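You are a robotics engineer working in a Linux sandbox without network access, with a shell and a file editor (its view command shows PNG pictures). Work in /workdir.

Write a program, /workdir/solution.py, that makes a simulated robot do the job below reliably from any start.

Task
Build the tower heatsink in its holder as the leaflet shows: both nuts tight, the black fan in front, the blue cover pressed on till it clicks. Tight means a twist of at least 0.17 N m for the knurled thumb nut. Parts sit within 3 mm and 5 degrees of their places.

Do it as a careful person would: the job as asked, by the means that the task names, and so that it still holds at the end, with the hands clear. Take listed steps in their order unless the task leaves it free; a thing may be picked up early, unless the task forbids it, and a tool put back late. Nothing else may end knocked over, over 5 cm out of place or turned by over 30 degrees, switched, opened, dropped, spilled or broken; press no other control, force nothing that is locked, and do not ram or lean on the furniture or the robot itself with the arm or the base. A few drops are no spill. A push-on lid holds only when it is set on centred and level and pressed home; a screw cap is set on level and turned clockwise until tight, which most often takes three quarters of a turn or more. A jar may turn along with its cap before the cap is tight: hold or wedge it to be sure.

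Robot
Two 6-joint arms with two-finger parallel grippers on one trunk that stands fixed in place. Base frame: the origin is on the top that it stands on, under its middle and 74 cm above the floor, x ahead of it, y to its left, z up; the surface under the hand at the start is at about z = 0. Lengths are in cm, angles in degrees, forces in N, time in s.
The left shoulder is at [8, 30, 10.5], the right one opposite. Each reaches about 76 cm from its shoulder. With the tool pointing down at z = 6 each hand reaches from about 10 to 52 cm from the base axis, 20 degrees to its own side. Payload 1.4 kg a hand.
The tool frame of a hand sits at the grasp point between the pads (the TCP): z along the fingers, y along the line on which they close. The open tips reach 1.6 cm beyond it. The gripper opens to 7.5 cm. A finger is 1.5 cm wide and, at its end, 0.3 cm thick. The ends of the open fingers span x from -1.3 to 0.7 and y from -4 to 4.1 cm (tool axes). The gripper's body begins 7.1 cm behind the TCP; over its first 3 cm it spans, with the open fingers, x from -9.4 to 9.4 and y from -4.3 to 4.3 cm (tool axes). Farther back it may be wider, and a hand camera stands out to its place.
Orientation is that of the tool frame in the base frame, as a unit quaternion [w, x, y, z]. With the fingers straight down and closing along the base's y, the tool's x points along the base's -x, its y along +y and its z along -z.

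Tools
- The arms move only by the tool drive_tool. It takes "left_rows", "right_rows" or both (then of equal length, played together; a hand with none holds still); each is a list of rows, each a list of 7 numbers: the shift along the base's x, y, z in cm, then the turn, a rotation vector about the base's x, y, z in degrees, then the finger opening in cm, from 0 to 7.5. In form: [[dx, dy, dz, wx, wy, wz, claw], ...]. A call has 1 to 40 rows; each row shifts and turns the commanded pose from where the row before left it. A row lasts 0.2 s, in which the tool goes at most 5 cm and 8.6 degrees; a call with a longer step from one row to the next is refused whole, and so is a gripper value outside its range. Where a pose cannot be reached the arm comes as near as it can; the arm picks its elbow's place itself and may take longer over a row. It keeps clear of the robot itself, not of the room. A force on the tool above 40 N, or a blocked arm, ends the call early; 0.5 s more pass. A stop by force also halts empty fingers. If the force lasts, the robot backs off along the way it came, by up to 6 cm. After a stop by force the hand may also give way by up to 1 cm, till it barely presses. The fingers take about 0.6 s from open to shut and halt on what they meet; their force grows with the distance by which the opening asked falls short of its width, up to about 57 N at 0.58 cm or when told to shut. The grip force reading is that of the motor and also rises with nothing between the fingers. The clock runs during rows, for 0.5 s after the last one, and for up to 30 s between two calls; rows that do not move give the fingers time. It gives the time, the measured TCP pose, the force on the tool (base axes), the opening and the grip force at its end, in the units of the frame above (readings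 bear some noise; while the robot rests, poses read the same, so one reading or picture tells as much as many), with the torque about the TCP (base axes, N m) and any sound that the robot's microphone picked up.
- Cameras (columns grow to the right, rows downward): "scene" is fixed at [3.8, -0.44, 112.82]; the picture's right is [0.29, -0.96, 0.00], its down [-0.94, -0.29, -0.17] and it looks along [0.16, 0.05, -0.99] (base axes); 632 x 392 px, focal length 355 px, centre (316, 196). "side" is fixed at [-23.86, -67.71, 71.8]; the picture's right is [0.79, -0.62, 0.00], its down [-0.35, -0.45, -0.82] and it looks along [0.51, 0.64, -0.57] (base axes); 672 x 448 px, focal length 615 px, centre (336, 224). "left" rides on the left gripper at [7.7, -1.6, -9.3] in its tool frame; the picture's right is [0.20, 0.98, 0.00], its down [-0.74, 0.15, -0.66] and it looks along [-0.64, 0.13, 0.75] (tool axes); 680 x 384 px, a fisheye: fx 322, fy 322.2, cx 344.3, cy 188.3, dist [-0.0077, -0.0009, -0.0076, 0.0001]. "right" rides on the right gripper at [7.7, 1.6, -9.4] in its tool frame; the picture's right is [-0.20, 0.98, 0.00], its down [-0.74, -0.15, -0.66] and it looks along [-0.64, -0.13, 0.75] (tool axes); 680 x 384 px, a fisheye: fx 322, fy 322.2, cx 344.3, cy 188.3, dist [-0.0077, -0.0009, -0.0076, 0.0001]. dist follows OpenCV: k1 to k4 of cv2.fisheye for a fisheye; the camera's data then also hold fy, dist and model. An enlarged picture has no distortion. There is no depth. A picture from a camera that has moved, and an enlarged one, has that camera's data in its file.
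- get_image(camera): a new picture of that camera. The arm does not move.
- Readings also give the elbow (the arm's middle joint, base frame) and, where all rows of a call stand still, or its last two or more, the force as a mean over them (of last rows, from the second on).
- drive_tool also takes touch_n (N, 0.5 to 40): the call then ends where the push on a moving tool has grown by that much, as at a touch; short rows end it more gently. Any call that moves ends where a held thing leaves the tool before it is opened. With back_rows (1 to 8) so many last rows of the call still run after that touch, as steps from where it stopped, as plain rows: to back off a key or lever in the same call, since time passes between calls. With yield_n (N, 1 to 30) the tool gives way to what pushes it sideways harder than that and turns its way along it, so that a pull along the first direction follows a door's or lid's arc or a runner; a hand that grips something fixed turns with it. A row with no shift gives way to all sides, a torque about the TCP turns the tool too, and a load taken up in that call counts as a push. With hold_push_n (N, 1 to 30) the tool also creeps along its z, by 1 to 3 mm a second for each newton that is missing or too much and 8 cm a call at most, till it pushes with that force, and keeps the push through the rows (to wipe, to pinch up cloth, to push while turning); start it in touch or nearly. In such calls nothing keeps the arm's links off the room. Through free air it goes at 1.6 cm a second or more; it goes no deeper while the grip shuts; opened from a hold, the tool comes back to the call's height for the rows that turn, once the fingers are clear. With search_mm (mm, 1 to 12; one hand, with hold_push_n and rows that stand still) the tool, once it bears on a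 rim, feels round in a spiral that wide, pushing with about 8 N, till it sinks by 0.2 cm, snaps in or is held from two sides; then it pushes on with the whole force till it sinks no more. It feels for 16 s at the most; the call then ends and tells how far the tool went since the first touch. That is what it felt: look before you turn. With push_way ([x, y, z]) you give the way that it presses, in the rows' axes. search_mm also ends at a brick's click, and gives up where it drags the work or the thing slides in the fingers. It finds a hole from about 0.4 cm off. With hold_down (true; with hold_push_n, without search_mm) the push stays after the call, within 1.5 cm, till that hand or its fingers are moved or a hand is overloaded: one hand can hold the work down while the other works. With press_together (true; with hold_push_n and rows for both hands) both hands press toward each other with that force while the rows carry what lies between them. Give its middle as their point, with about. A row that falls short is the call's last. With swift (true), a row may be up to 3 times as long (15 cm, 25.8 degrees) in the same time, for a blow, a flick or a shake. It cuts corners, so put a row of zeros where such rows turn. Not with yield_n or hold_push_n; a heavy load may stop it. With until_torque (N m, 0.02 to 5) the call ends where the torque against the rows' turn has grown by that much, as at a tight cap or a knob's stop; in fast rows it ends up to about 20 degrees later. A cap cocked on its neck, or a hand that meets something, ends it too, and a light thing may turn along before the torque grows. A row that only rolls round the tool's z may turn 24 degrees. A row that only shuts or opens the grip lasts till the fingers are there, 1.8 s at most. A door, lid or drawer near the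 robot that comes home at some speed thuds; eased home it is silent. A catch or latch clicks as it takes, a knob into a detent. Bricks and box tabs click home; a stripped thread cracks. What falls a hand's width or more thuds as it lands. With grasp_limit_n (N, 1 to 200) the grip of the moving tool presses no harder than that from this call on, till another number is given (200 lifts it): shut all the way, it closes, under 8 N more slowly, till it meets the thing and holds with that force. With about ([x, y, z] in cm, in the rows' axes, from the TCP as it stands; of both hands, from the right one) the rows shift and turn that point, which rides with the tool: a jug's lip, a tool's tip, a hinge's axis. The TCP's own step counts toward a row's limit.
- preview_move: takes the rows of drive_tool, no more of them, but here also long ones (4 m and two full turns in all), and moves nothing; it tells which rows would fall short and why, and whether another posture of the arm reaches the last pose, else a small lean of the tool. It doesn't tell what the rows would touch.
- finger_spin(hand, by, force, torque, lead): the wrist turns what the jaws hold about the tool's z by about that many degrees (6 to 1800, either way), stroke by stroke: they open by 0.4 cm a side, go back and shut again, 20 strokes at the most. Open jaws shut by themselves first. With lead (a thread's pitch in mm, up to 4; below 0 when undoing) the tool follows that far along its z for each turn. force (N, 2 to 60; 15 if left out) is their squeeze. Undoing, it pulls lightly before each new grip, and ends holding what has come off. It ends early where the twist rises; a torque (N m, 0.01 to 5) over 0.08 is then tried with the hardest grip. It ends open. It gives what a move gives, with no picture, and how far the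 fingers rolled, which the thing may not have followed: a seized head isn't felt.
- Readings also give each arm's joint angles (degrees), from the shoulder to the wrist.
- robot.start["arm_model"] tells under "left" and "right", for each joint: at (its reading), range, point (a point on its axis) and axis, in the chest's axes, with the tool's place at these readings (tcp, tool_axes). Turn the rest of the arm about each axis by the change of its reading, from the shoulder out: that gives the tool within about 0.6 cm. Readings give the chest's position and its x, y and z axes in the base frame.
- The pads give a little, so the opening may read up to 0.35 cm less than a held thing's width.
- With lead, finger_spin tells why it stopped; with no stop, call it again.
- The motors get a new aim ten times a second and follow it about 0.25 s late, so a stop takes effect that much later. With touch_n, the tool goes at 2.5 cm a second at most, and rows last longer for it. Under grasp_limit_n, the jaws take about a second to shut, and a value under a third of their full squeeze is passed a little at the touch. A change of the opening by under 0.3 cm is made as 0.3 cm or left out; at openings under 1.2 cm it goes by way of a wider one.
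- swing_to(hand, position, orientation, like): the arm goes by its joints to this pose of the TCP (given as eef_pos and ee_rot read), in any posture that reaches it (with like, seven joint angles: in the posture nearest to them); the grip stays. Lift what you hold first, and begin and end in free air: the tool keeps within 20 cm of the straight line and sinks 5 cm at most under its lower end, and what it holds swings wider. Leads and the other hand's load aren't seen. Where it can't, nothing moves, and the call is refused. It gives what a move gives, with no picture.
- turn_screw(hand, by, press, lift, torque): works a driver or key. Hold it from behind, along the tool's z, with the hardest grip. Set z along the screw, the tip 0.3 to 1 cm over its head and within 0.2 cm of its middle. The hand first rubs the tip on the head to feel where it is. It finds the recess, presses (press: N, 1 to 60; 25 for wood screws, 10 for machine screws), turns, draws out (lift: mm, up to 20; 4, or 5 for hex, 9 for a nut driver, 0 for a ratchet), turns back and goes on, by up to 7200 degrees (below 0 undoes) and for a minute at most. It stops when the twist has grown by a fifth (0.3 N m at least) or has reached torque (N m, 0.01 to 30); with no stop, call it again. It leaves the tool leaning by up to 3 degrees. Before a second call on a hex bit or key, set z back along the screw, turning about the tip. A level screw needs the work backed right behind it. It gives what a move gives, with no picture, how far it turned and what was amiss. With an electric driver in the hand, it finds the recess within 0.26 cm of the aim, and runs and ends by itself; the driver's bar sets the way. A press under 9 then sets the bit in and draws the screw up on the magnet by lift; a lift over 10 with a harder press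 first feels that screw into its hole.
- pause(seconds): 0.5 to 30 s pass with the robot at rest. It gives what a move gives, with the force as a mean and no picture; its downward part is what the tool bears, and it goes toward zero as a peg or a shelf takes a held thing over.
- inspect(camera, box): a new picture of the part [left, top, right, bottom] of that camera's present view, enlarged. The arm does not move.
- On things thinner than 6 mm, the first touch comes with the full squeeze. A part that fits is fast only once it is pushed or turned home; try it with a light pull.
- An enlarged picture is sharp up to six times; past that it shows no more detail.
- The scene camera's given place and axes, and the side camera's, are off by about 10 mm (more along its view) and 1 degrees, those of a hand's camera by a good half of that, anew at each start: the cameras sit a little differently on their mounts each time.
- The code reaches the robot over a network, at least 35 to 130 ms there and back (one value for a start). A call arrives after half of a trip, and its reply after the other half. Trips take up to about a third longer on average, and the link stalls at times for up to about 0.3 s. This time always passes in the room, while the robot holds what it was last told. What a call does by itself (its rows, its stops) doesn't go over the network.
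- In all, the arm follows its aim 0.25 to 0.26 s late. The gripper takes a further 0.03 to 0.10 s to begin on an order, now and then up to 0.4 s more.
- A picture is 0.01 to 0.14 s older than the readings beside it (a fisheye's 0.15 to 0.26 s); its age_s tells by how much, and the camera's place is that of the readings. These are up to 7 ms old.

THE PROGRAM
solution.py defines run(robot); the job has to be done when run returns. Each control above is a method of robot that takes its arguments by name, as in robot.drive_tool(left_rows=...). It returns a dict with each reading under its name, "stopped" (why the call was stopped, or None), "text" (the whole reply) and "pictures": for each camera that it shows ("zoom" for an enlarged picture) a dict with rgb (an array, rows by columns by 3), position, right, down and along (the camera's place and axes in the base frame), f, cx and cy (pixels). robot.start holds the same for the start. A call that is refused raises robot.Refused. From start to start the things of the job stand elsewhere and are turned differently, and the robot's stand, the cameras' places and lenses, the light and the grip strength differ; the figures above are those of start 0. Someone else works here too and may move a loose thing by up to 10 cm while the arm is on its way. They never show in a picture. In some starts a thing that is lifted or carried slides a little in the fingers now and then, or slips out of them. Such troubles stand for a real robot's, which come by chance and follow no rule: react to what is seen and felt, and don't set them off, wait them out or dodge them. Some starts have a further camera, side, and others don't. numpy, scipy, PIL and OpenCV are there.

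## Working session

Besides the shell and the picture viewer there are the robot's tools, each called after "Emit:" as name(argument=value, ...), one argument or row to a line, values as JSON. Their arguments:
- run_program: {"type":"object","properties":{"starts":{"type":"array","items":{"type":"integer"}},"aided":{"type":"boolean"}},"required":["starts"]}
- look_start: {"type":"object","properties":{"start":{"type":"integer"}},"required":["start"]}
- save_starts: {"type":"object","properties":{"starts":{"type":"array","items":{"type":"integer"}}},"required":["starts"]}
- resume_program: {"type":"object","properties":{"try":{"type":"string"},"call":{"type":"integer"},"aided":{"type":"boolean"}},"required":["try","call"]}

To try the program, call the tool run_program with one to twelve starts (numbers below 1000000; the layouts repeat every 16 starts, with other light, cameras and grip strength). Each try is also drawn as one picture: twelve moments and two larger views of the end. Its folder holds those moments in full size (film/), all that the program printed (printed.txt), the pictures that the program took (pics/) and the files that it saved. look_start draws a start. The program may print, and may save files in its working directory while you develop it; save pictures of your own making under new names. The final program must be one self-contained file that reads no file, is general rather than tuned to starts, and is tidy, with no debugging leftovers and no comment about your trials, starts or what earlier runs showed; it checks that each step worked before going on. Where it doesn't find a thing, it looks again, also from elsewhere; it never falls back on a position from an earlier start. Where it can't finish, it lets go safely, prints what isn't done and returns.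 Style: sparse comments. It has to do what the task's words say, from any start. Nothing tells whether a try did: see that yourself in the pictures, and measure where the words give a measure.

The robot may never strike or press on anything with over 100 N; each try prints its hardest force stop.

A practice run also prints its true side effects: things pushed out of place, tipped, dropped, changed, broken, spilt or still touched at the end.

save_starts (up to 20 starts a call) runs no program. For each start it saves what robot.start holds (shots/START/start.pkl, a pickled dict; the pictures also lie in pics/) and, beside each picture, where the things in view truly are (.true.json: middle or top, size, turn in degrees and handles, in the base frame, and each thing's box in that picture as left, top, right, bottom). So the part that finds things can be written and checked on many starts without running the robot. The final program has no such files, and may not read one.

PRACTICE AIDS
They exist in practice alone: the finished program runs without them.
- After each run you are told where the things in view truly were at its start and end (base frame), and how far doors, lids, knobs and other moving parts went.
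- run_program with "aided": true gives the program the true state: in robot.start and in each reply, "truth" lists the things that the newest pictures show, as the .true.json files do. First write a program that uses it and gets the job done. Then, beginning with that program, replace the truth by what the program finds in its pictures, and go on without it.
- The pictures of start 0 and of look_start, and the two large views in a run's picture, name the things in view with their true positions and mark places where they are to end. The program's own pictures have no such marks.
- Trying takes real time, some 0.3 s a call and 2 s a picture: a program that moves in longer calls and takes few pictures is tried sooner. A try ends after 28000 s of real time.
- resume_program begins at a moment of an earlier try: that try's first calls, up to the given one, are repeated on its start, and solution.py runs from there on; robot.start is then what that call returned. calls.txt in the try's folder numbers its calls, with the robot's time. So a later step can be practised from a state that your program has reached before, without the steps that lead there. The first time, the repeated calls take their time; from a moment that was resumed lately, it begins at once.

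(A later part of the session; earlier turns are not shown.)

```bash
cd /workdir; cat src/a_geo* src/b_shape* src/c_parts*
```

```text
"""Builds the tower heatsink. Lengths are in cm, angles in degrees, poses are 4x4 matrices."""
import copy
import functools
import itertools

import cv2
import numpy as np
from scipy.ndimage import minimum_filter1d
from scipy.spatial.transform import Rotation

X, Y, Z = np.eye(3)


# ---------------------------------------------------------------- poses

def pose(p=(0, 0, 0), turn=(0, 0, 0)):
    T = np.eye(4)
    T[:3, :3] = cv2.Rodrigues(np.radians(np.asarray(turn, float)))[0]
    T[:3, 3] = p
    return T


def flat(x, y, z=0.0, yaw=0.0):
    return pose((x, y, z), (0, 0, yaw))


def inv(T):
    return np.linalg.inv(T)


def carry(T, P):
    P = np.asarray(P, float) @ T[..., :3, :3].swapaxes(-1, -2)
    return P + (T[:3, 3] if T.ndim == 2 else T[:, None, :3, 3])


def turn_of(R):
    return Rotation.from_matrix(R[..., :3, :3]).as_rotvec(degrees=True)


def gap(A, B):
    """Shift and turn, in world axes, that take pose B to pose A."""
    turn = turn_of(A[..., :3, :3] @ B[..., :3, :3].swapaxes(-1, -2))
    return np.concatenate([A[..., :3, 3] - B[..., :3, 3], turn], -1)


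def nudge(T, d):
    d = np.array(d, float)
    out = np.broadcast_to(T, np.broadcast_shapes(T.shape, d.shape[:-1] + (4, 4))).copy()
    out[..., :3, :3] = Rotation.from_rotvec(d[..., 3:], degrees=True).as_matrix() @ out[..., :3, :3]
    out[..., :3, 3] += d[..., :3]
    return out


def raised(T, height):
    return pose((0, 0, height)) @ T


def swivelled(T, point, turn):
    return pose(point, turn) @ pose(-np.asarray(point)) @ T


def tool_at(p, yaw=0.0, pitch=0.0):
    """Fingers down with the camera toward -x, leant by pitch toward the camera, then turned by yaw."""
    return flat(*p, yaw) @ pose(turn=(0, -pitch, 0)) @ np.diag([-1.0, 1, -1, 1])


def spread(slack, axes=None):
    """Covariance of a pose that may be off by slack along and about the given axes."""
    R = np.eye(6) if axes is None else np.kron(np.eye(2), axes[:3, :3])
    return R @ np.diag(np.square(slack) + 1e-8) @ R.T


def lever(offset):
    """Maps a pose's shift and turn to those of a point that rides with it at the offset."""
    A = np.eye(6)
    A[:3, 3:] = np.radians(np.cross(np.eye(3), offset)).T
    return A


def yaw_of(T):
    return np.degrees(np.arctan2(T[1, 0] - T[0, 1], T[0, 0] + T[1, 1]))


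def wrap(angle, period=360):
    return (angle + period / 2) % period - period / 2


def norm(v):
    return np.linalg.norm(v, axis=-1)


def unit(v):
    v = np.asarray(v, float)
    return v / (norm(v)[..., None] + 1e-12)


def across(axis):
    a = unit(np.cross(axis, X if abs(axis[0]) < 0.8 else Y))
    return a, np.cross(axis, a)


def spiral(k):
    return np.sqrt(k) * np.array([np.cos(2.4 * k), np.sin(2.4 * k)])


def tiles(low, high, size):
    """The middles of tiles of at most this size that fill a rectangle."""
    return itertools.product(*(np.linspace(a, b, 2 * int((b - a) / size + 1) + 1)[1::2] for a, b in zip(low, high)))


def lattice(x, y, z, n=5):
    axes = [np.linspace(*span, n) if np.ndim(span) else [span] for span in (x, y, z)]
    return np.array(list(itertools.product(*axes)))


# ---------------------------------------------------------------- shapes

class Shape:
    """A union of convex solids, with the lines that it shows to a camera."""

    def __init__(self, spacing=0.2):
        self.spacing, self.creases = spacing, 0.7
        self.solids, self.lines, self.rods, self.corners = [], [], [], []

    def count(self, length):
        return max(2, int(length / self.spacing + 0.37))

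    def line(self, a, b, n1=Z, n2=None, weight=1.0):
        """An edge between faces with the normals n1 and n2, or a line drawn on the face n1."""
        a, b = np.array(a, float), np.array(b, float)
        n = self.count(norm(b - a))
        P = a + np.outer((np.arange(n) + 0.5) / n, b - a)
        self.add(P, unit(b - a), n1, n1 if n2 is None else n2, weight)

    def add(self, P, tangent, n1, n2, weight):
        parts = [np.broadcast_to(v, P.shape) for v in (P, tangent, n1, n2)]
        self.lines.append(np.column_stack(parts + [np.full(len(P), weight)]))

    def outline(self, corners, normal=Z, weight=1.0):
        for a, b in zip(corners, np.roll(corners, 1, 0)):
            self.line(a, b, normal, weight=weight)

    def circle(self, centre, r, normal=Z, rim=False, weight=1.0):
        a, b = across(normal)
        n = max(12, self.count(2 * np.pi * r))
        t = np.arange(n) * 2 * np.pi / n
        out = np.outer(np.cos(t), a) + np.outer(np.sin(t), b)
        self.add(np.array(centre) + r * out, np.cross(normal, out), normal, out if rim else normal, weight)

    def solid(self, planes, weight=1.0):
        planes = np.array(planes, float)
        planes /= norm(planes[:, :3])[:, None]
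        self.solids.append(planes)
        A, d = planes[:, :3], planes[:, 3]
        trios = np.array(list(itertools.combinations(range(len(A)), 3)))
        trios = trios[abs(np.linalg.det(A[trios])) > 1e-3]
        corners = np.linalg.solve(A[trios], d[trios][..., None])[..., 0]
        self.corners.append(corners[(corners @ A.T < d + 1e-6).all(1)])
        for i, j in itertools.combinations(range(len(A)) if weight else (), 2):
            t = np.cross(A[i], A[j])
            if norm(t) < 0.1:
                continue
            p = np.linalg.solve([A[i], A[j], t], [d[i], d[j], 0])
            t = unit(t)
            rate, room = A @ t, d - A @ p
            if (room[abs(rate) < 1e-6] < -1e-6).any():
                continue
            lo = (room[rate < -1e-6] / rate[rate < -1e-6]).max()
            hi = (room[rate > 1e-6] / rate[rate > 1e-6]).min()
            if hi - lo > 0.33:
                self.line(p + lo * t, p + hi * t, A[i], A[j], weight)

    def box(self, x, y, z, top=(0, 0), corner=0.0, weight=1.0):
        """top: bevels of the upper edges that face x and y; corner: bevel of the upright edges."""
        spans = [sorted(v) for v in (x, y, z)]
        faces = [[np.r_[-axis, -lo], np.r_[axis, hi]] for axis, (lo, hi) in zip((X, Y, Z), spans)]
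        planes = [f for pair in faces for f in pair]
        for side, cut in zip(faces, top):
            planes += [f + faces[2][1] - [0, 0, 0, cut] for f in side if cut]
        planes += [f + g - [0, 0, 0, corner] for f in faces[0] for g in faces[1] if corner]
        self.solid(planes, weight)

    def rod(self, a, b, ra, rb=None, ends=(False, False), weight=1.0):
        a, b, rb = np.array(a, float), np.array(b, float), ra if rb is None else rb
        axis, length = unit(b - a), norm(b - a)
        u, v = across(axis)
        planes = [np.r_[-axis, -axis @ a], np.r_[axis, axis @ b]]
        for t in np.arange(8) * np.pi / 4:
            n = u * np.cos(t) + v * np.sin(t) + axis * 0.92 * (ra - rb) / length
            planes.append(np.r_[n, n @ a + 0.92 * ra])
        self.solid(planes, 0)
        if weight:
            n = self.count(length)
            t = (np.arange(n) + 0.5) / n
            slope = np.full(n, (ra - rb) / length)
            self.rods.append(np.c_[a + np.outer(t, b - a), np.tile(axis, (n, 1)), ra + t * (rb - ra), slope,
                                   np.full(n, weight)])
        for shown, centre, r, normal in zip(ends, (a, b), (ra, rb), (-axis, axis)):
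            if shown:
                self.circle(centre, r, normal, rim=True, weight=weight)

    def done(self):
        self.lines = np.vstack(self.lines + [np.zeros((0, 13))])
        self.rods = np.vstack(self.rods + [np.zeros((0, 9))])
        self.planes = np.vstack(self.solids)
        self.starts = np.cumsum([0] + [len(s) for s in self.solids[:-1]])
        self.corners = np.vstack(self.corners)
        self.low, self.high = self.corners.min(0), self.corners.max(0)
        self.frame = np.array(list(itertools.product(*zip(self.low, self.high))))
        skin = np.vstack([self.corners, self.lines[:, :3], self.rods[:, :3]])
        self.skin = skin[np.unique(np.floor(skin / 0.9), axis=0, return_index=True)[1]]
        return self

    def edges(self, eye):
        """Points, tangents and weights of all lines; those turned away from the eye weigh nothing."""
        L = self.lines
        ray = unit(eye - L[:, :3])
        f1, f2 = (ray * L[:, 6:9]).sum(1), (ray * L[:, 9:12]).sum(1)
        bend = (L[:, 6:9] * L[:, 9:12]).sum(1)
        front = np.minimum(f1, f2)
        crease = self.creases * ((bend < 0.5) & (front > 0))
        weight = np.where(f1 * f2 < 0, 1.0, np.where(bend > 0.99, front > 0.15, crease))
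        points, tangents, weights = [L[:, :3]], [L[:, 3:6]], [weight * L[:, 12]]
        centre, axis, r, slope, w = self.rods[:, :3], self.rods[:, 3:6], *self.rods[:, 6:].T
        ray = eye - centre
        height = (ray * axis).sum(1)
        ray = ray - height[:, None] * axis
        cos = (r - slope * height) / (norm(ray) + 1e-9)
        for side in (1, -1):
            sin = side * np.sqrt(np.clip(1 - cos ** 2, 0, 1))
            out = cos[:, None] * unit(ray) + sin[:, None] * np.cross(axis, unit(ray))
            points.append(centre + r[:, None] * out)
            tangents.append(unit(axis - slope[:, None] * out))
            weights.append(w * (abs(cos) < 0.95))
        return np.vstack(points), np.vstack(tangents), np.concatenate(weights)

    def hides(self, eye, P, grow=-0.012):
        A, d = self.planes[:, :3], self.planes[:, 3] + grow
        room = (d - A @ eye).astype(np.float32)
        rate = ((P - eye) @ A.T).astype(np.float32)
        rate[abs(rate) < 1e-9] = 1e-9
        t = room / rate
        enter = np.maximum.reduceat(np.where(rate < 0, t, 0), self.starts, 1)
        leave = np.minimum.reduceat(np.where(rate > 0, np.minimum(t, 1), 1), self.starts, 1)
        return (np.maximum(enter, 0) < leave).any(1)

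    def distance(self, P, within):
        """A lower bound of each point's distance from the shape; it is tight only within the given distances."""
        out = norm(np.maximum(np.maximum(self.low - P, P - self.high), 0))
        near = out < within
        if near.any():
            over = P[near] @ self.planes[:, :3].T - self.planes[:, 3]
            over = np.maximum.reduceat(over, self.starts, 1).min(1)
            out[near] = np.where(over < 0, over, np.maximum(over, out[near]))
        return out


# ---------------------------------------------------------------- the parts
# Each has its origin under its middle and the holder's axes when in place: x from front to back, z up.

SIDES = (-1, 1)
PLATE, COMB_TOP, PITCH, STUD_X, LEG_Y = 0.8, 4.8, 1.5, 4.2, 2.9
PIPE_R, PIPE_H, RACK_PLATE, RACK_PITCH = 0.395, 12.5, 0.7, 4.0
PACK_H, NUT_H, NUT_R, STUD_H, FAN_X = 2.0, 1.25, 1.08, 3.1, 3.34
TIP = 1.4


def make_holder():
    s = Shape()
    s.box((-7.5, 7.5), (-7, 7), (0.1, PLATE), (0.12, 0.12))
    s.outline([(-7.2, -3, PLATE), (-6.1, -3, PLATE), (-6.1, 3, PLATE), (-7.2, 3, PLATE)], weight=1.5)
    bevel = (0.23, 0.23)
    for i in SIDES:
        for j in SIDES:
            s.circle((i * 6.8, j * 6.3, PLATE + 0.17), 0.335)
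            for a, b in ((0.42, 1.08), (1.92, 2.575)):
                s.box((j * a, j * b), (i * 2.195, i * 3.34), (PLATE, COMB_TOP), bevel, weight=0.5)
        s.box((-2.575, 2.575), (i * 3.34, i * 4), (PLATE, COMB_TOP), bevel, weight=0.5)
        s.box((i * 5.23, i * 5.79), (-1.1, 1.1), (PLATE, 1.37), (0.21, 0.21), weight=0.5)
        s.box((-2, 2), (i * 1.835, i * 2.4), (PLATE, 1.2), (0.21, 0.21), weight=0.3)
    return s.done()


def make_rack():
    s = Shape()
    s.box((-6, 6), (-5.1, 5.1), (0, RACK_PLATE), (0.12, 0.12))
    for i in SIDES:
        for j in SIDES:
            s.circle((i * 5.3, j * 4.4, RACK_PLATE + 0.17), 0.335, weight=2)
            for x in (-RACK_PITCH, 0, RACK_PITCH):
                s.box((x + j * 0.45, x + j * 1.05), (i * 2.2, i * 3.34), (RACK_PLATE, 4.7), (0.23, 0.23), weight=0)
        s.box((-5.05, 5.05), (i * 3.34, i * 4), (RACK_PLATE, 4.7), (0.23, 0.23), weight=0.2)
    return s.done()


def make_base():
    s = Shape(0.15)
    s.box((-2.6, 2.6), (-1.79, 1.79), (0, 0.5))
    for i in SIDES:
        s.box((i * 2.6, i * 5.18), (-1.19, 1.19), (0, 0.39))
        for a, b in ((0.425, 1.075), (1.925, 2.6)):
            s.box((i * a, i * b), (-1.79, 1.79), (0.5, 1.1), (0.17, 0.17), weight=0.5)
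        s.rod((i * STUD_X, 0, 0.39), (i * STUD_X, 0, 1.37), 0.69, ends=(False, True))
        s.rod((i * STUD_X, 0, 1.37), (i * STUD_X, 0, STUD_H - 0.17), 0.245, weight=1.5)
        s.rod((i * STUD_X, 0, STUD_H - 0.17), (i * STUD_X, 0, STUD_H), 0.245, 0.15, ends=(False, True))
    return s.done()


def make_pipe():
    s = Shape()
    for i in SIDES:
        s.rod((0, i * LEG_Y, PIPE_R + 1), (0, i * LEG_Y, PIPE_H - 1), PIPE_R)
        s.rod((0, i * LEG_Y, PIPE_H - 1), (0, i * LEG_Y, PIPE_H), PIPE_R, 0.1, weight=3)
        arc = [(0, i * (LEG_Y - 1 + np.sin(t)), PIPE_R + 1 - np.cos(t)) for t in np.linspace(0, np.pi / 2, 4)]
        for a, b in zip(arc, arc[1:]):
            s.rod(a, b, PIPE_R)
    s.rod((0, 1 - LEG_Y, PIPE_R), (0, LEG_Y - 1, PIPE_R), PIPE_R)
    return s.done()


def make_bar():
    s = Shape(0.15)
    s.box((-5.3, 5.3), (-1.4, 1.4), (0, 0.8), corner=0.4)
    s.box((-2.2, 2.2), (-1.32, 1.32), (0.8, 1.8), weight=0.4)
    for i in SIDES:
        s.circle((i * STUD_X, 0, 0.8), 0.29, weight=2)
    return s.done()


def make_nut():
    s = Shape(0.08)
    s.rod((0, 0, 0.25), (0, 0, NUT_H), NUT_R, ends=(True, True))
    s.rod((0, 0, 0), (0, 0, 0.25), 0.8, ends=(True, False))
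    s.circle((0, 0, NUT_H), 0.28, weight=2)
    return s.done()


def make_pack():
    s = Shape(0.15)
    s.box((-2.6, 2.6), (-3.85, 3.85), (0, PACK_H), weight=0)
    end = [(2.6, 4.2), (2.14, 4.2), (2.14, 3.85), (1.66, 3.85), (1.66, 4.2)]
    end = [(-x, y) for x, y in end] + end[::-1]
    for i in SIDES:
        for x in ((-2.6, -2.14), (-1.66, 1.66), (2.14, 2.6)):
            s.box(x, (i * 3.85, i * 4.2), (0, PACK_H), weight=0)
        for x in (-PITCH, 0, PITCH):
            s.circle((x, i * LEG_Y, PACK_H), 0.412, weight=1.5)
        for j in SIDES:
            s.line((i * 2.6, j * 4.2, 0), (i * 2.6, j * 4.2, PACK_H), i * X, j * Y, 0.5)
    ring = np.array([(i * x, i * y) for i in SIDES for x, y in end])
    for a, b in zip(ring, np.roll(ring, -1, 0)):
        out = unit([a[1] - b[1], b[0] - a[0], 0])
        s.line((*a, PACK_H), (*b, PACK_H), Z, out)
        if norm(a - b) > 1:
            s.line((*a, 0), (*b, 0), -Z, out, 0.4)
    return s.done()


def make_fan():
    s = Shape()
    bevels = [(0, i, j, 3.6 + 7.96 * (j > 0)) for i in SIDES for j in SIDES]
    faces = [(-1, 0, 0, 1.81), (1, 0, 0, 0.7), (0, -1, 0, 3.96), (0, 1, 0, 3.96), (0, 0, -1, 0), (0, 0, 1, 7.96)]
    s.solid(faces + bevels)
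    for i, x in zip(SIDES, (-1.81, 0.7)):
        s.box((-0.15, 1.8), (i * 4.24, i * 4.48), (0, 8))
        s.box((-0.15, 0.7), (i * 3.96, i * 4.24), (0, 7.96), weight=0)
        s.box((0.7, 1.82), (i * 3.74, i * 4.45), (8, 8.25))
        s.box((1.26, 1.62), (i * 3.9, i * 4.24), (0.06, 8), weight=0.5)
        s.circle((x, 0, 3.98), 3.675, i * X, weight=0.6)
        for y, z in itertools.product((-3.42, 3.42), repeat=2):
            s.circle((x, y, 3.98 + z), 0.225, i * X, weight=1.5)
    return s.done()


def make_lugs():
    """The two small lugs that tell a fan's top from its bottom."""
    s = Shape(0.1)
    for i in SIDES:
        s.box((0.7, 1.82), (i * 3.74, i * 4.45), (8, 8.25))
    s.done()
    s.lines = s.lines[s.lines[:, 2] > 8.05]
    return s


def make_cover():
    s = Shape(0.15)
    s.box((-2.4, 2.4), (-3.59, 3.59), (0, 1.08), corner=0.22)
    s.box((-2.3, 2.3), (-3.5, 3.5), (1.08, 1.165), weight=0)
    s.box((-2.39, 2.39), (-3.59, 3.59), (1.165, 1.4), (0.05, 0.05), corner=0.15)
    return s.done()


def make_leaflet():
    s = Shape(0.6)
    up, out = np.array([0.447, 0, 0.894]), np.array([-0.894, 0, 0.447])
    s.solid([(*out, 0), (*-out, 0.3), (*up, 29.7), (*-up, 0), (*Y, 21), (*-Y, 21)], 0)
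    s.outline([-21 * Y, 21 * Y, 21 * Y + 29.7 * up, -21 * Y + 29.7 * up], out)
    return s.done()


def make_block(x, y, z):
    s = Shape(1.0)
    s.box(x, y, z)
    return s.done()


# Sections of a finger in tool axes: z, x of the flat and of the curved side, y of the inner and outer face.
FINGER = np.array([(TIP, 0.62, -0.45, 0, 0.29), (1.1, 0.62, -0.76, 0, 0.36), (0.1, 0.63, -1.67, 0.01, 0.52),
                   (-1.4, 0.65, -3.0, 0.09, 0.78), (-2.9, 0.67, -4.29, 0.17, 1.39), (-4.4, 0.69, -5.83, 0.3, 2.0),
                   (-5.1, 0.7, -7.2, 0.37, 2.27)])


def finger_sections(opening, side):
    return np.array([[(x, side * (opening / 2 + y), z) for x, y in ((xf, yi), (xf, yo), (xc, yo), (xc, yi))]
                     for z, xf, xc, yi, yo in FINGER])


@functools.cache
def make_fingers(opening):
    s = Shape(0.15)
    for side in SIDES:
        sections = finger_sections(opening, side)
        for a, b in zip(sections, sections[1:]):
            normals = unit(np.cross(np.roll(a, -1, 0) - a, b - a))
            normals *= np.sign((normals * (a - (a + b).mean(0) / 2)).sum(1))[:, None]
            s.solid([(*Z, a[0, 2]), (*-Z, -b[0, 2]), *np.c_[normals, (normals * a).sum(1)]], 0)
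            for j in range(4):
                s.line(a[j], b[j], normals[j], normals[j - 1])
                if a[0, 2] == TIP:
                    s.line(a[j], a[(j + 1) % 4], Z, normals[j])
        s.box((-9, 0.7), (side * (opening / 2 + 0.3), side * (opening / 2 + 2.7)), (-7, -5.1), weight=0)
    s.box((-9, 0.8), (-4.7, 4.7), (-9.2, -6.3), weight=0)
    s.creases = 0
    return s.done()


@functools.cache
def hand_balls(opening, camera_y):
    """Balls (x, y, z, r) in tool axes that stand for the hand."""
    balls = []
    for side in SIDES:
        sections = finger_sections(opening, side)
        foot = sections[-1] + [[0, 0, -1.6], [0, 0.4 * side, -1.6], [-1.9, 0.4 * side, -1.6], [-1.9, 0, -1.6]]
        sections = np.vstack([sections, foot[None]])
        for section in np.vstack([sections, (sections[2:] + sections[1:-1]) / 2]):
            for share in np.linspace(0, 1, int(np.ptp(section[:, 0]) / 1.1) + 2):
                balls += [(*p, 0) for p in share * section[:2] + (1 - share) * section[:1:-1]]
    balls += [(x, y, -8.0, 1.1) for x in (-0.3, -2.9, -5.5, -8) for y in np.linspace(-3.7, 3.7, 6)]
    balls += [(-4.4, 0, z, 3.1) for z in (-11, -14, -17)] + [(-8.2, 0, -10.3, 1.8)]
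    balls += [(x, camera_y * (x + 4.4) / 13.6, -11.8, 0.7) for x in np.arange(-1, 8, 1.2)]
    return np.array(balls + [(9.2, camera_y * 1.15, -11.1, 2.0)])


SHAPES = dict(holder=make_holder(), rack=make_rack(), base=make_base(), pipe=make_pipe(), bar=make_bar(),
              nut=make_nut(), pack=make_pack(), fan=make_fan(), cover=make_cover(), leaflet=make_leaflet(),
              carton=make_block((-17, 17), (-9, 9), (0, 9)), lugs=make_lugs())
```

```bash
cd /workdir; cat src/e_chain* src/g_find*
```

```text
# ---------------------------------------------------------------- kinematics

JOINTS = [0, 1, 3, 4, 5, 6]


def spin(axis, angles):
    K = np.cross(np.eye(3), axis)
    a = np.radians(angles)[:, None, None]
    return np.eye(3) + np.sin(a) * K + (1 - np.cos(a)) * K @ K


class Chain:
    """An arm's geometry; every method takes rows of six joint angles or a stack of poses."""

    def __init__(self, start, side):
        model, chest = start["arm_model"][side], np.array(start["chest position"])
        self.at, self.range, points, axes = (np.array(model[k])[JOINTS] for k in ("at", "range", "point", "axis"))
        self.points, self.axes = points + chest, unit(axes)
        self.tool = pose(model["tcp"] + chest, turn_of(np.array(model["tool_axes"]).T))

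    def forward(self, q):
        """The tool's poses, and each joint's point and axis."""
        q = np.atleast_2d(q)
        R, t = np.tile(np.eye(3), (len(q), 1, 1)), np.zeros((len(q), 3))
        points, axes = [], []
        for point, axis, angles in zip(self.points, self.axes, (q - self.at).T):
            points.append(R @ point + t)
            axes.append(R @ axis)
            R = R @ spin(axis, angles)
            t = points[-1] - R @ point
        T = np.tile(np.eye(4), (len(q), 1, 1))
        T[:, :3, :3], T[:, :3, 3] = R, t
        return T @ self.tool, np.stack(points, 1), np.stack(axes, 1)

    def guess(self, T):
        wrist = T @ inv(self.tool) @ np.r_[self.points[5], 1]
        start, out = self.points[5] - self.points[0], wrist[:, :3] - self.points[0]
        swing = np.degrees(np.arctan2(out[:, 1], out[:, 0]) - np.arctan2(start[1], start[0]))
        q = np.tile([0, 35, 75, 60, 90, 0.0], (len(T), 1))
        q[:, 0] = self.at[0] + swing * self.axes[0, 2]
        now, _, axes = self.forward(q)
        a, b = now[:, :3, 1], T[:, :3, 1]
        q[:, 5] = np.degrees(np.arctan2((np.cross(a, b) * axes[:, 5]).sum(1), (a * b).sum(1)))
        return q

    def solve(self, T, seed):
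        """Joint angles for the poses, and whether they reach them."""
        q = np.broadcast_to(seed, (len(T), 6)).copy()
        busy = np.arange(len(T))
        for _ in range(25):
            now, points, axes = self.forward(q[busy])
            miss = gap(T[busy], now) * np.repeat([1, np.radians(20)], 3)
            J = np.concatenate([np.cross(axes, now[:, None, :3, 3] - points), 20 * axes], 2)
            step = np.degrees(np.linalg.solve(J @ J.swapaxes(1, 2) + 0.2 * np.eye(6), J @ miss[..., None])[..., 0])
            q[busy] += step * np.minimum(1, 20 / (abs(step).max(1, keepdims=True) + 1e-9))
            busy = busy[norm(miss) > 0.01]
            if not len(busy):
                break
        return q, ~np.isin(np.arange(len(T)), busy)

    def room(self, q):
        return np.minimum(q - self.range[:, 0], self.range[:, 1] - q).min(-1)

# ---------------------------------------------------------------- finding things

# Colours as (log red/green, log blue/green).
HUES = dict(grey=(-0.03, 0), yellow=(0, -0.5), brown=(0.24, -0.35), copper=(0.5, -0.45), red=(1, 0.05),
            blue=(-0.5, 0.6))
ALIKE = ({"blue"}, {"black"}, {"grey", "white"}, {"copper", "brass"})
NEAR = spread((0.3, 0.3, 0.3, 1.5, 1.5, 1.5))


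class Kind:
    """How a thing looks: its shape, its colour, points that show this colour, and the turn after which it repeats."""

    def __init__(self, shape, colour, patch, period, count=1, least=0.5):
        self.shape, self.colour, self.count, self.least = SHAPES[shape], colour, count, least
        self.lay(np.eye(4), patch.reshape(-1, 3), period)

    def lay(self, rest, patch, period):
        self.rest, self.patch, self.period = rest, patch, period
        self.yaws = np.arange(0, period, 8) if period > 0 else np.arange(period, 1 - period, 3)
        self.doubt = ON_TABLE if len(self.yaws) > 1 else spread((3, 3, 0, 0, 0, 0.4))
        corners = carry(rest, self.shape.corners)
        low, high = corners.min(0) - 0.5, corners.max(0) + 0.5
        ring = lattice((low[0], high[0]), (low[1], high[1]), (0, carry(rest, patch)[:, 2].max()), 7)
        ring = carry(inv(rest), ring[((ring == low) | (ring == high))[:, :2].any(1)])
        self.ring = ring[self.shape.distance(ring, 9) < 1.5]

    def fallen(self, turn):
        other, corners = copy.copy(self), carry(pose(turn=turn), self.shape.corners)
        shift = -np.r_[(corners.min(0) + corners.max(0))[:2] / 2, corners[:, 2].min()]
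        other.lay(pose(shift, turn), self.patch - 0.4 * Z, 360)
        return other

    def propped(self):
        """The ways in which the thing can lean on something."""
        face, a, b = np.eye(3)[np.argsort(self.shape.high - self.shape.low)]
        ups = [side * np.cos(angle) * face + np.sin(angle) * edge
               for side in SIDES for edge in (a, b, unit(a + b)) for angle in np.radians([22, 45, 67])]
        return [self.fallen(np.degrees(np.arccos(up[2])) * unit(np.cross(up, Z))) for up in ups]


FAN_BODY = lattice((-1.5, 0.4), (-3.5, 3.5), (0.5, 7.5), 4)
KINDS = {
    "holder": Kind("holder", "yellow", lattice((-5.5, 7), (-6.5, 6.5), PLATE, 7), -12),
    "leaflet": Kind("leaflet", "white", lattice(0, (-20, 20), (1, 18), 8) @ [X, Y, (0.5, 0, 1)], -6, least=0.35),
    "carton": Kind("carton", "gold", lattice((-16, 16), (-8, 8), 9, 7), -3, 2, least=0.15),
    "rack": Kind("rack", "black", lattice((-5.6, 5.6), (-4.7, 4.7), RACK_PLATE, 7), -12, least=0.3),
    "cover": Kind("cover", "blue", lattice((-2, 2), (-3.2, 3.2), 1.4), 180),
    "base": Kind("base", "copper", lattice((-2.3, 2.3), (-1.4, 1.4), 1.0), 180),
    "nut": Kind("nut", "brass", lattice((-0.6, 0.6), (-0.6, 0.6), NUT_H, 4), 1, 2),
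    "pack": Kind("pack", "grey", lattice((-2.2, 2.2), (-3.6, 3.6), PACK_H, 6), 180, 4),
    "bar": Kind("bar", "grey", lattice((-4.8, 4.8), (-1, 1), 0.9, 6), 180),
    "black fan": Kind("fan", "black", FAN_BODY, 360, least=0.42),
    "white fan": Kind("fan", "white", FAN_BODY, 360),
    "pipe": Kind("pipe", "copper", lattice(0, 0, (4.5, 11), 12)[:, None] + [LEG_Y * Y, -LEG_Y * Y], 0, 0),
}
ON_FOOT, ON_SIDE, ON_BACK, ON_FRONT, ON_HEAD = (0, 0, 0), (90, 0, 0), (0, 90, 0), (0, -90, 0), (180, 0, 0)
FALLS = {"base": (ON_SIDE, (129, 0, 0)), "bar": (ON_SIDE, ON_HEAD), "nut": (ON_SIDE, ON_HEAD),
         "pack": (ON_SIDE, ON_BACK), "cover": (ON_SIDE, ON_BACK, ON_HEAD),
         "black fan": (ON_FRONT, ON_BACK, ON_HEAD), "white fan": (ON_FRONT, ON_BACK, ON_HEAD)}
# The ways in which a part can rest on the table; the further back, the more it takes to stand it up.
RESTS = {name: [KINDS[name], *map(KINDS[name].fallen, turns)] for name, turns in FALLS.items()}
# Out of its rack a pipe lies flat or stands on its bend. Upright legs mirror the table, but the bend shows copper.
STRAY_PIPE = Kind("pipe", "copper", np.vstack([KINDS["pipe"].patch, lattice(0, (-1.9, 1.9), 2 * PIPE_R, 20)]), 180, 0)
RESTS["pipe"] = [STRAY_PIPE.fallen(ON_BACK), STRAY_PIPE]


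def turns_of(body):
    period = KINDS[body.name].period
    return [flat(0, 0, 0, yaw) for yaw in np.arange(0, 360, 18 if period == 1 else period or 180)]


def nearest_rest(body):
    ups = (body.T @ turns_of(body))[:, 2, :3]
    return max(RESTS[body.name], key=lambda kind: (ups @ kind.rest[2, :3]).max() - 0.2 * (kind is KINDS[body.name]))


def chroma(rgb):
    logs = np.log(cv2.GaussianBlur(rgb.astype(np.float32), (0, 0), 1) + 10)
    return logs[..., ::2] - logs[..., 1:2]


def table_hue(view):
    values = view.sample(chroma(view.rgb), view.project(lattice((10, 45), (-35, 35), 0, 60)))
    counts, a, b = np.histogram2d(*values.T, 30, [(-2, 1), (-2, 1)])
    i, j = np.unravel_index(counts.argmax(), counts.shape)
    return np.median(values[norm(values - (a[i], b[j])) < 0.25], 0)


def paint(view, colour, table):
    """For each pixel, how far it has the colour."""
    if not view.paints:
        hue = chroma(view.rgb)
        nearest = norm(hue[:, :, None] - np.float32([table, *HUES.values()])).argmin(2)
        maps = {name: nearest == k for k, name in enumerate(("table", *HUES))}
        green = view.rgb[..., 1]
        level = np.median(green[maps["table"]]) if maps["table"].mean() > 0.03 else 130
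        maps["black"] = (maps["grey"] | (green < 0.22 * level)) & (green < 0.55 * level)
        maps["white"] = maps["grey"] & (green > 0.6 * level)
        maps["copper"] |= maps["brown"] | (view.rgb.min(2) > 215) & (green > 245)
        maps["copper"] &= cv2.blur(maps["red"].astype(np.float32), (7, 7)) < 0.1
        maps["gold"] = maps["yellow"] | maps["copper"]
        # Brass that glints is as pale as the holder, but it makes only a small spot.
        spot = 1.3 - 5 * cv2.blur(maps["yellow"].astype(np.float32), (101, 101))
        maps["brass"] = maps["copper"] + maps["yellow"] * np.clip(np.maximum(-0.8 - 2.5 * hue[..., 1], spot), 0.3, 1)
        view.paints = {name: np.minimum(m, view.rgb.any(2)).astype(np.float32) for name, m in maps.items()}
    return view.paints[colour]


def from_above(views, low, high, grain=0.11):
    """Joins views from one camera into one that looks straight down on a part of the table."""
    eye = views[0].camera.T[:3, 3]
    x, y = np.meshgrid(*(np.arange(b - grain / 2, a, -grain) for a, b in zip(low, high)), indexing="ij")
    rgb, best = np.zeros(x.shape + (3,), np.float32), np.zeros(x.shape)
    for view in views:
        u = view.project(np.dstack([x, y, 0 * x]))
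        inside, colours = view.inside(u, 1), view.sample(view.rgb, u).astype(np.float32)
        shared = inside & (best > 0)
        if shared.sum() > 500:
            colours *= np.median((rgb[shared] + 1) / (colours[shared] + 1), 0)
        merit = inside * (np.minimum(u, view.size - u).min(-1) + 1) * view.f[0] ** 4
        rgb[merit > best] = colours[merit > best]
        best = np.maximum(best, merit)
    cy, cx = (np.array(high) - eye[:2]) / grain
    return View(dict(rgb=np.clip(rgb, 0, 255).astype(np.uint8), position=eye, right=-Y, down=-X, along=-Z,
                     f=eye[2] / grain, cx=cx, cy=cy))


def showing(view, P, others):
    """Which of these points the view shows."""
    eye, seen = view.camera.T[:3, 3], view.inside(view.project(P))
    for shape, T in view.covers(others):
        seen &= ~shape.hides(carry(inv(T), eye), carry(inv(T), P))
    return seen


def likeness(view, kind, T, shifts, table, blur=1, others=()):
    """How well colour and edges match a thing at pose T, for each shift."""
    body, colours = Body(kind.shape, T), paint(view, kind.colour, table)
    trace = Trace(view, body, others)
    patch, ring = carry(T, kind.patch), carry(T, kind.ring)
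    eye = carry(inv(T), view.camera.T[:3, 3])
    ring = ring[showing(view, ring, others) & ~kind.shape.hides(eye, eye + 1.5 * (kind.ring - eye), 0.15)]
    patch = patch[showing(view, patch, others)]
    if min(len(trace.P), len(patch), len(ring)) < 6:
        return np.zeros(len(shifts)), np.zeros(len(shifts))
    inner, outer = (view.sample(colours, view.project(P + shifts[:, None])).mean(1) for P in (patch, ring))
    some = slice(None, None, len(trace.P) // 120 + 1)
    c = view.contrast(view.project(trace.world[some] + shifts[:, None]), trace.normal[some], blur)
    return inner - outer, (c ** 2 / (c ** 2 + 20 ** 2)) @ trace.weight[some] / trace.weight[some].sum()


def disc(radius, step):
    span = np.arange(-(radius // step), radius // step + 1) * step
    return np.array([(a, b, 0) for a in span for b in span if a * a + b * b <= radius ** 2])


def hunt(view, kind, T, radius, table, yaws=None, others=()):
    """Bodies that stand within radius of T and match the picture, with their scores; the best first."""
    middle = (T @ inv(kind.rest))[:3, 3]
    pixels = view.pixels(middle)
    step = max(2.5 / pixels, radius / 11)
    shifts, blur = disc(radius, step), int(np.clip(0.5 * step * pixels, 1, 6))
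    yaws = kind.yaws if yaws is None else np.array(yaws)
    poses = [swivelled(T, middle, yaw * Z) for yaw in yaws]
    scores = np.array([sum(likeness(view, kind, turned, shifts, table, blur, others)) for turned in poses])
    found, best = [], scores.max()
    while len(found) < 4 and scores.max() > max(0.5, best - 0.25):
        k, i = np.unravel_index(scores.argmax(), scores.shape)
        scores[np.ix_(abs(wrap(yaws - yaws[k], max(kind.period, 180))) < 20, norm(shifts - shifts[i]) < 1 + step)] = 0
        found.append(Body(kind.shape, pose(shifts[i]) @ poses[k], kind.doubt))
    doubt, view.camera.doubt = view.camera.doubt, None
    for body in found:
        fit([view], [body], 1.5 * step + 0.15, others)
        body.kind = kind
        body.score = rating([view], body, table, others)
    view.camera.doubt = doubt
    return sorted(found, key=lambda b: -b.score)


def rating(views, body, table, others):
    colour = np.mean([likeness(view, body.kind, body.T, np.zeros((1, 3)), table, 1, others)[0][0] for view in views])
    return np.sqrt(max(colour, 0) * agreement(views, body, others))


def closely(views, body, others):
    """For each enlarged view by itself, how well it agrees with a body that may give a little."""
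    shares = []
    for view in map(copy.copy, views):
        view.camera, trial = Body(None, view.camera.T), Body(body.shape, body.T, body.round_middle(NEAR))
        shares.append(fit_widely([view], trial, trial, others))
        if body.shape is SHAPES["fan"]:
            shares[-1] += 0.12 * agreement([view], Body(SHAPES["lugs"], trial.T), [trial, *others])
    return shares


def turned_fans(fan):
    """The four poses in which a fan's frame fills the same place."""
    twins = [Body(fan.shape, fan.T @ swivelled(np.eye(4), 3.98 * Z, angle * X)) for angle in range(0, 360, 90)]
    return [Body(fan.shape, raised(twin.T, fan.floor() - twin.floor())) for twin in twins]


def blots(view, kind, low, high, table, rivals):
    """Places between two corners of the table that show a thing's colour, the plainest first."""
    middle, size = carry(kind.rest, kind.patch.mean(0)), np.sort(np.ptp(kind.patch, axis=0))[1:]
    x, y = np.meshgrid(*(np.arange(a, b, 0.3) for a, b in zip(low, high)), indexing="ij")
    P = np.dstack([x, y, 0 * x + middle[2]])
    colours = view.sample(paint(view, kind.colour, table), view.project(P))
    eye = view.camera.T[:3, 3]
    for shape, T in view.covers(rivals):
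        rays = eye + 1.3 * (P[colours > 0] - eye)
        colours[colours > 0] *= ~shape.hides(carry(inv(T), eye), carry(inv(T), rays), 0.3)
    core, rim = (cv2.GaussianBlur(colours, (0, 0), k * np.sqrt(size.prod())) for k in (0.85, 2.5))
    heat, radius = core - rim, 0.35 * size.max() + 1.2
    while heat.max() > (0.1 if kind.count else 0.04):
        at = np.unravel_index(heat.argmax(), heat.shape)
        heat[np.hypot(x - x[at], y - y[at]) < radius] = 0
        yield flat(x[at], y[at]), radius


def search(view, kinds, low, high, table, known=(), count=1, beneath=()):
    """The best matches of a thing between two corners of the table; of the known things it may lie on those beneath."""
    kind, rivals, found = kinds[0], [b for b in known if b not in beneath], []
    for T, radius in itertools.islice(blots(view, kind, low, high, table, rivals), count + 16):
        T[2, 3] = PLATE * any(b.gaps(carry(T, [[0.4 * Z]]), np.zeros(1)) < 0 for b in beneath)
        for body in [b for k in kinds for b in hunt(view, k, T @ k.rest, radius, table, others=known)[:1]]:
            share = showing(view, carry(body.T, body.kind.patch), known).mean()
            body.score *= min(0.6 + 0.5 * share, 1)
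            if share > 0.45 and not any(pierces(body, *cover) for cover in view.covers([])):
                found.append(body)
        found.sort(key=lambda b: -b.score)
        found = [b for k, b in enumerate(found) if not any(overlap(b, c) for c in [*found[:k], *rivals])]
        if sum(b.score > kind.least + 0.15 for b in found) >= count:
            break
    return [b for b in found[:count] if b.score > kind.least]


def sweep(view, kind, low, high, table):
    """The best match, if any, of a large thing that stands between two corners of the table."""
    found = [b for x, y in tiles(low, high, 15) for b in hunt(view, kind, flat(x, y), 11, table)]
    return sorted((b for b in found if b.score > kind.least), key=lambda b: -b.score)[:1]


def pierces(body, shape, T):
    return (shape.distance(carry(inv(T) @ body.T, 0.8 * body.shape.skin + [0, 0, 0.05]), 1) < 0).any()


def overlap(a, b):
    return pierces(a, b.shape, b.T) or pierces(b, a.shape, a.T)
```

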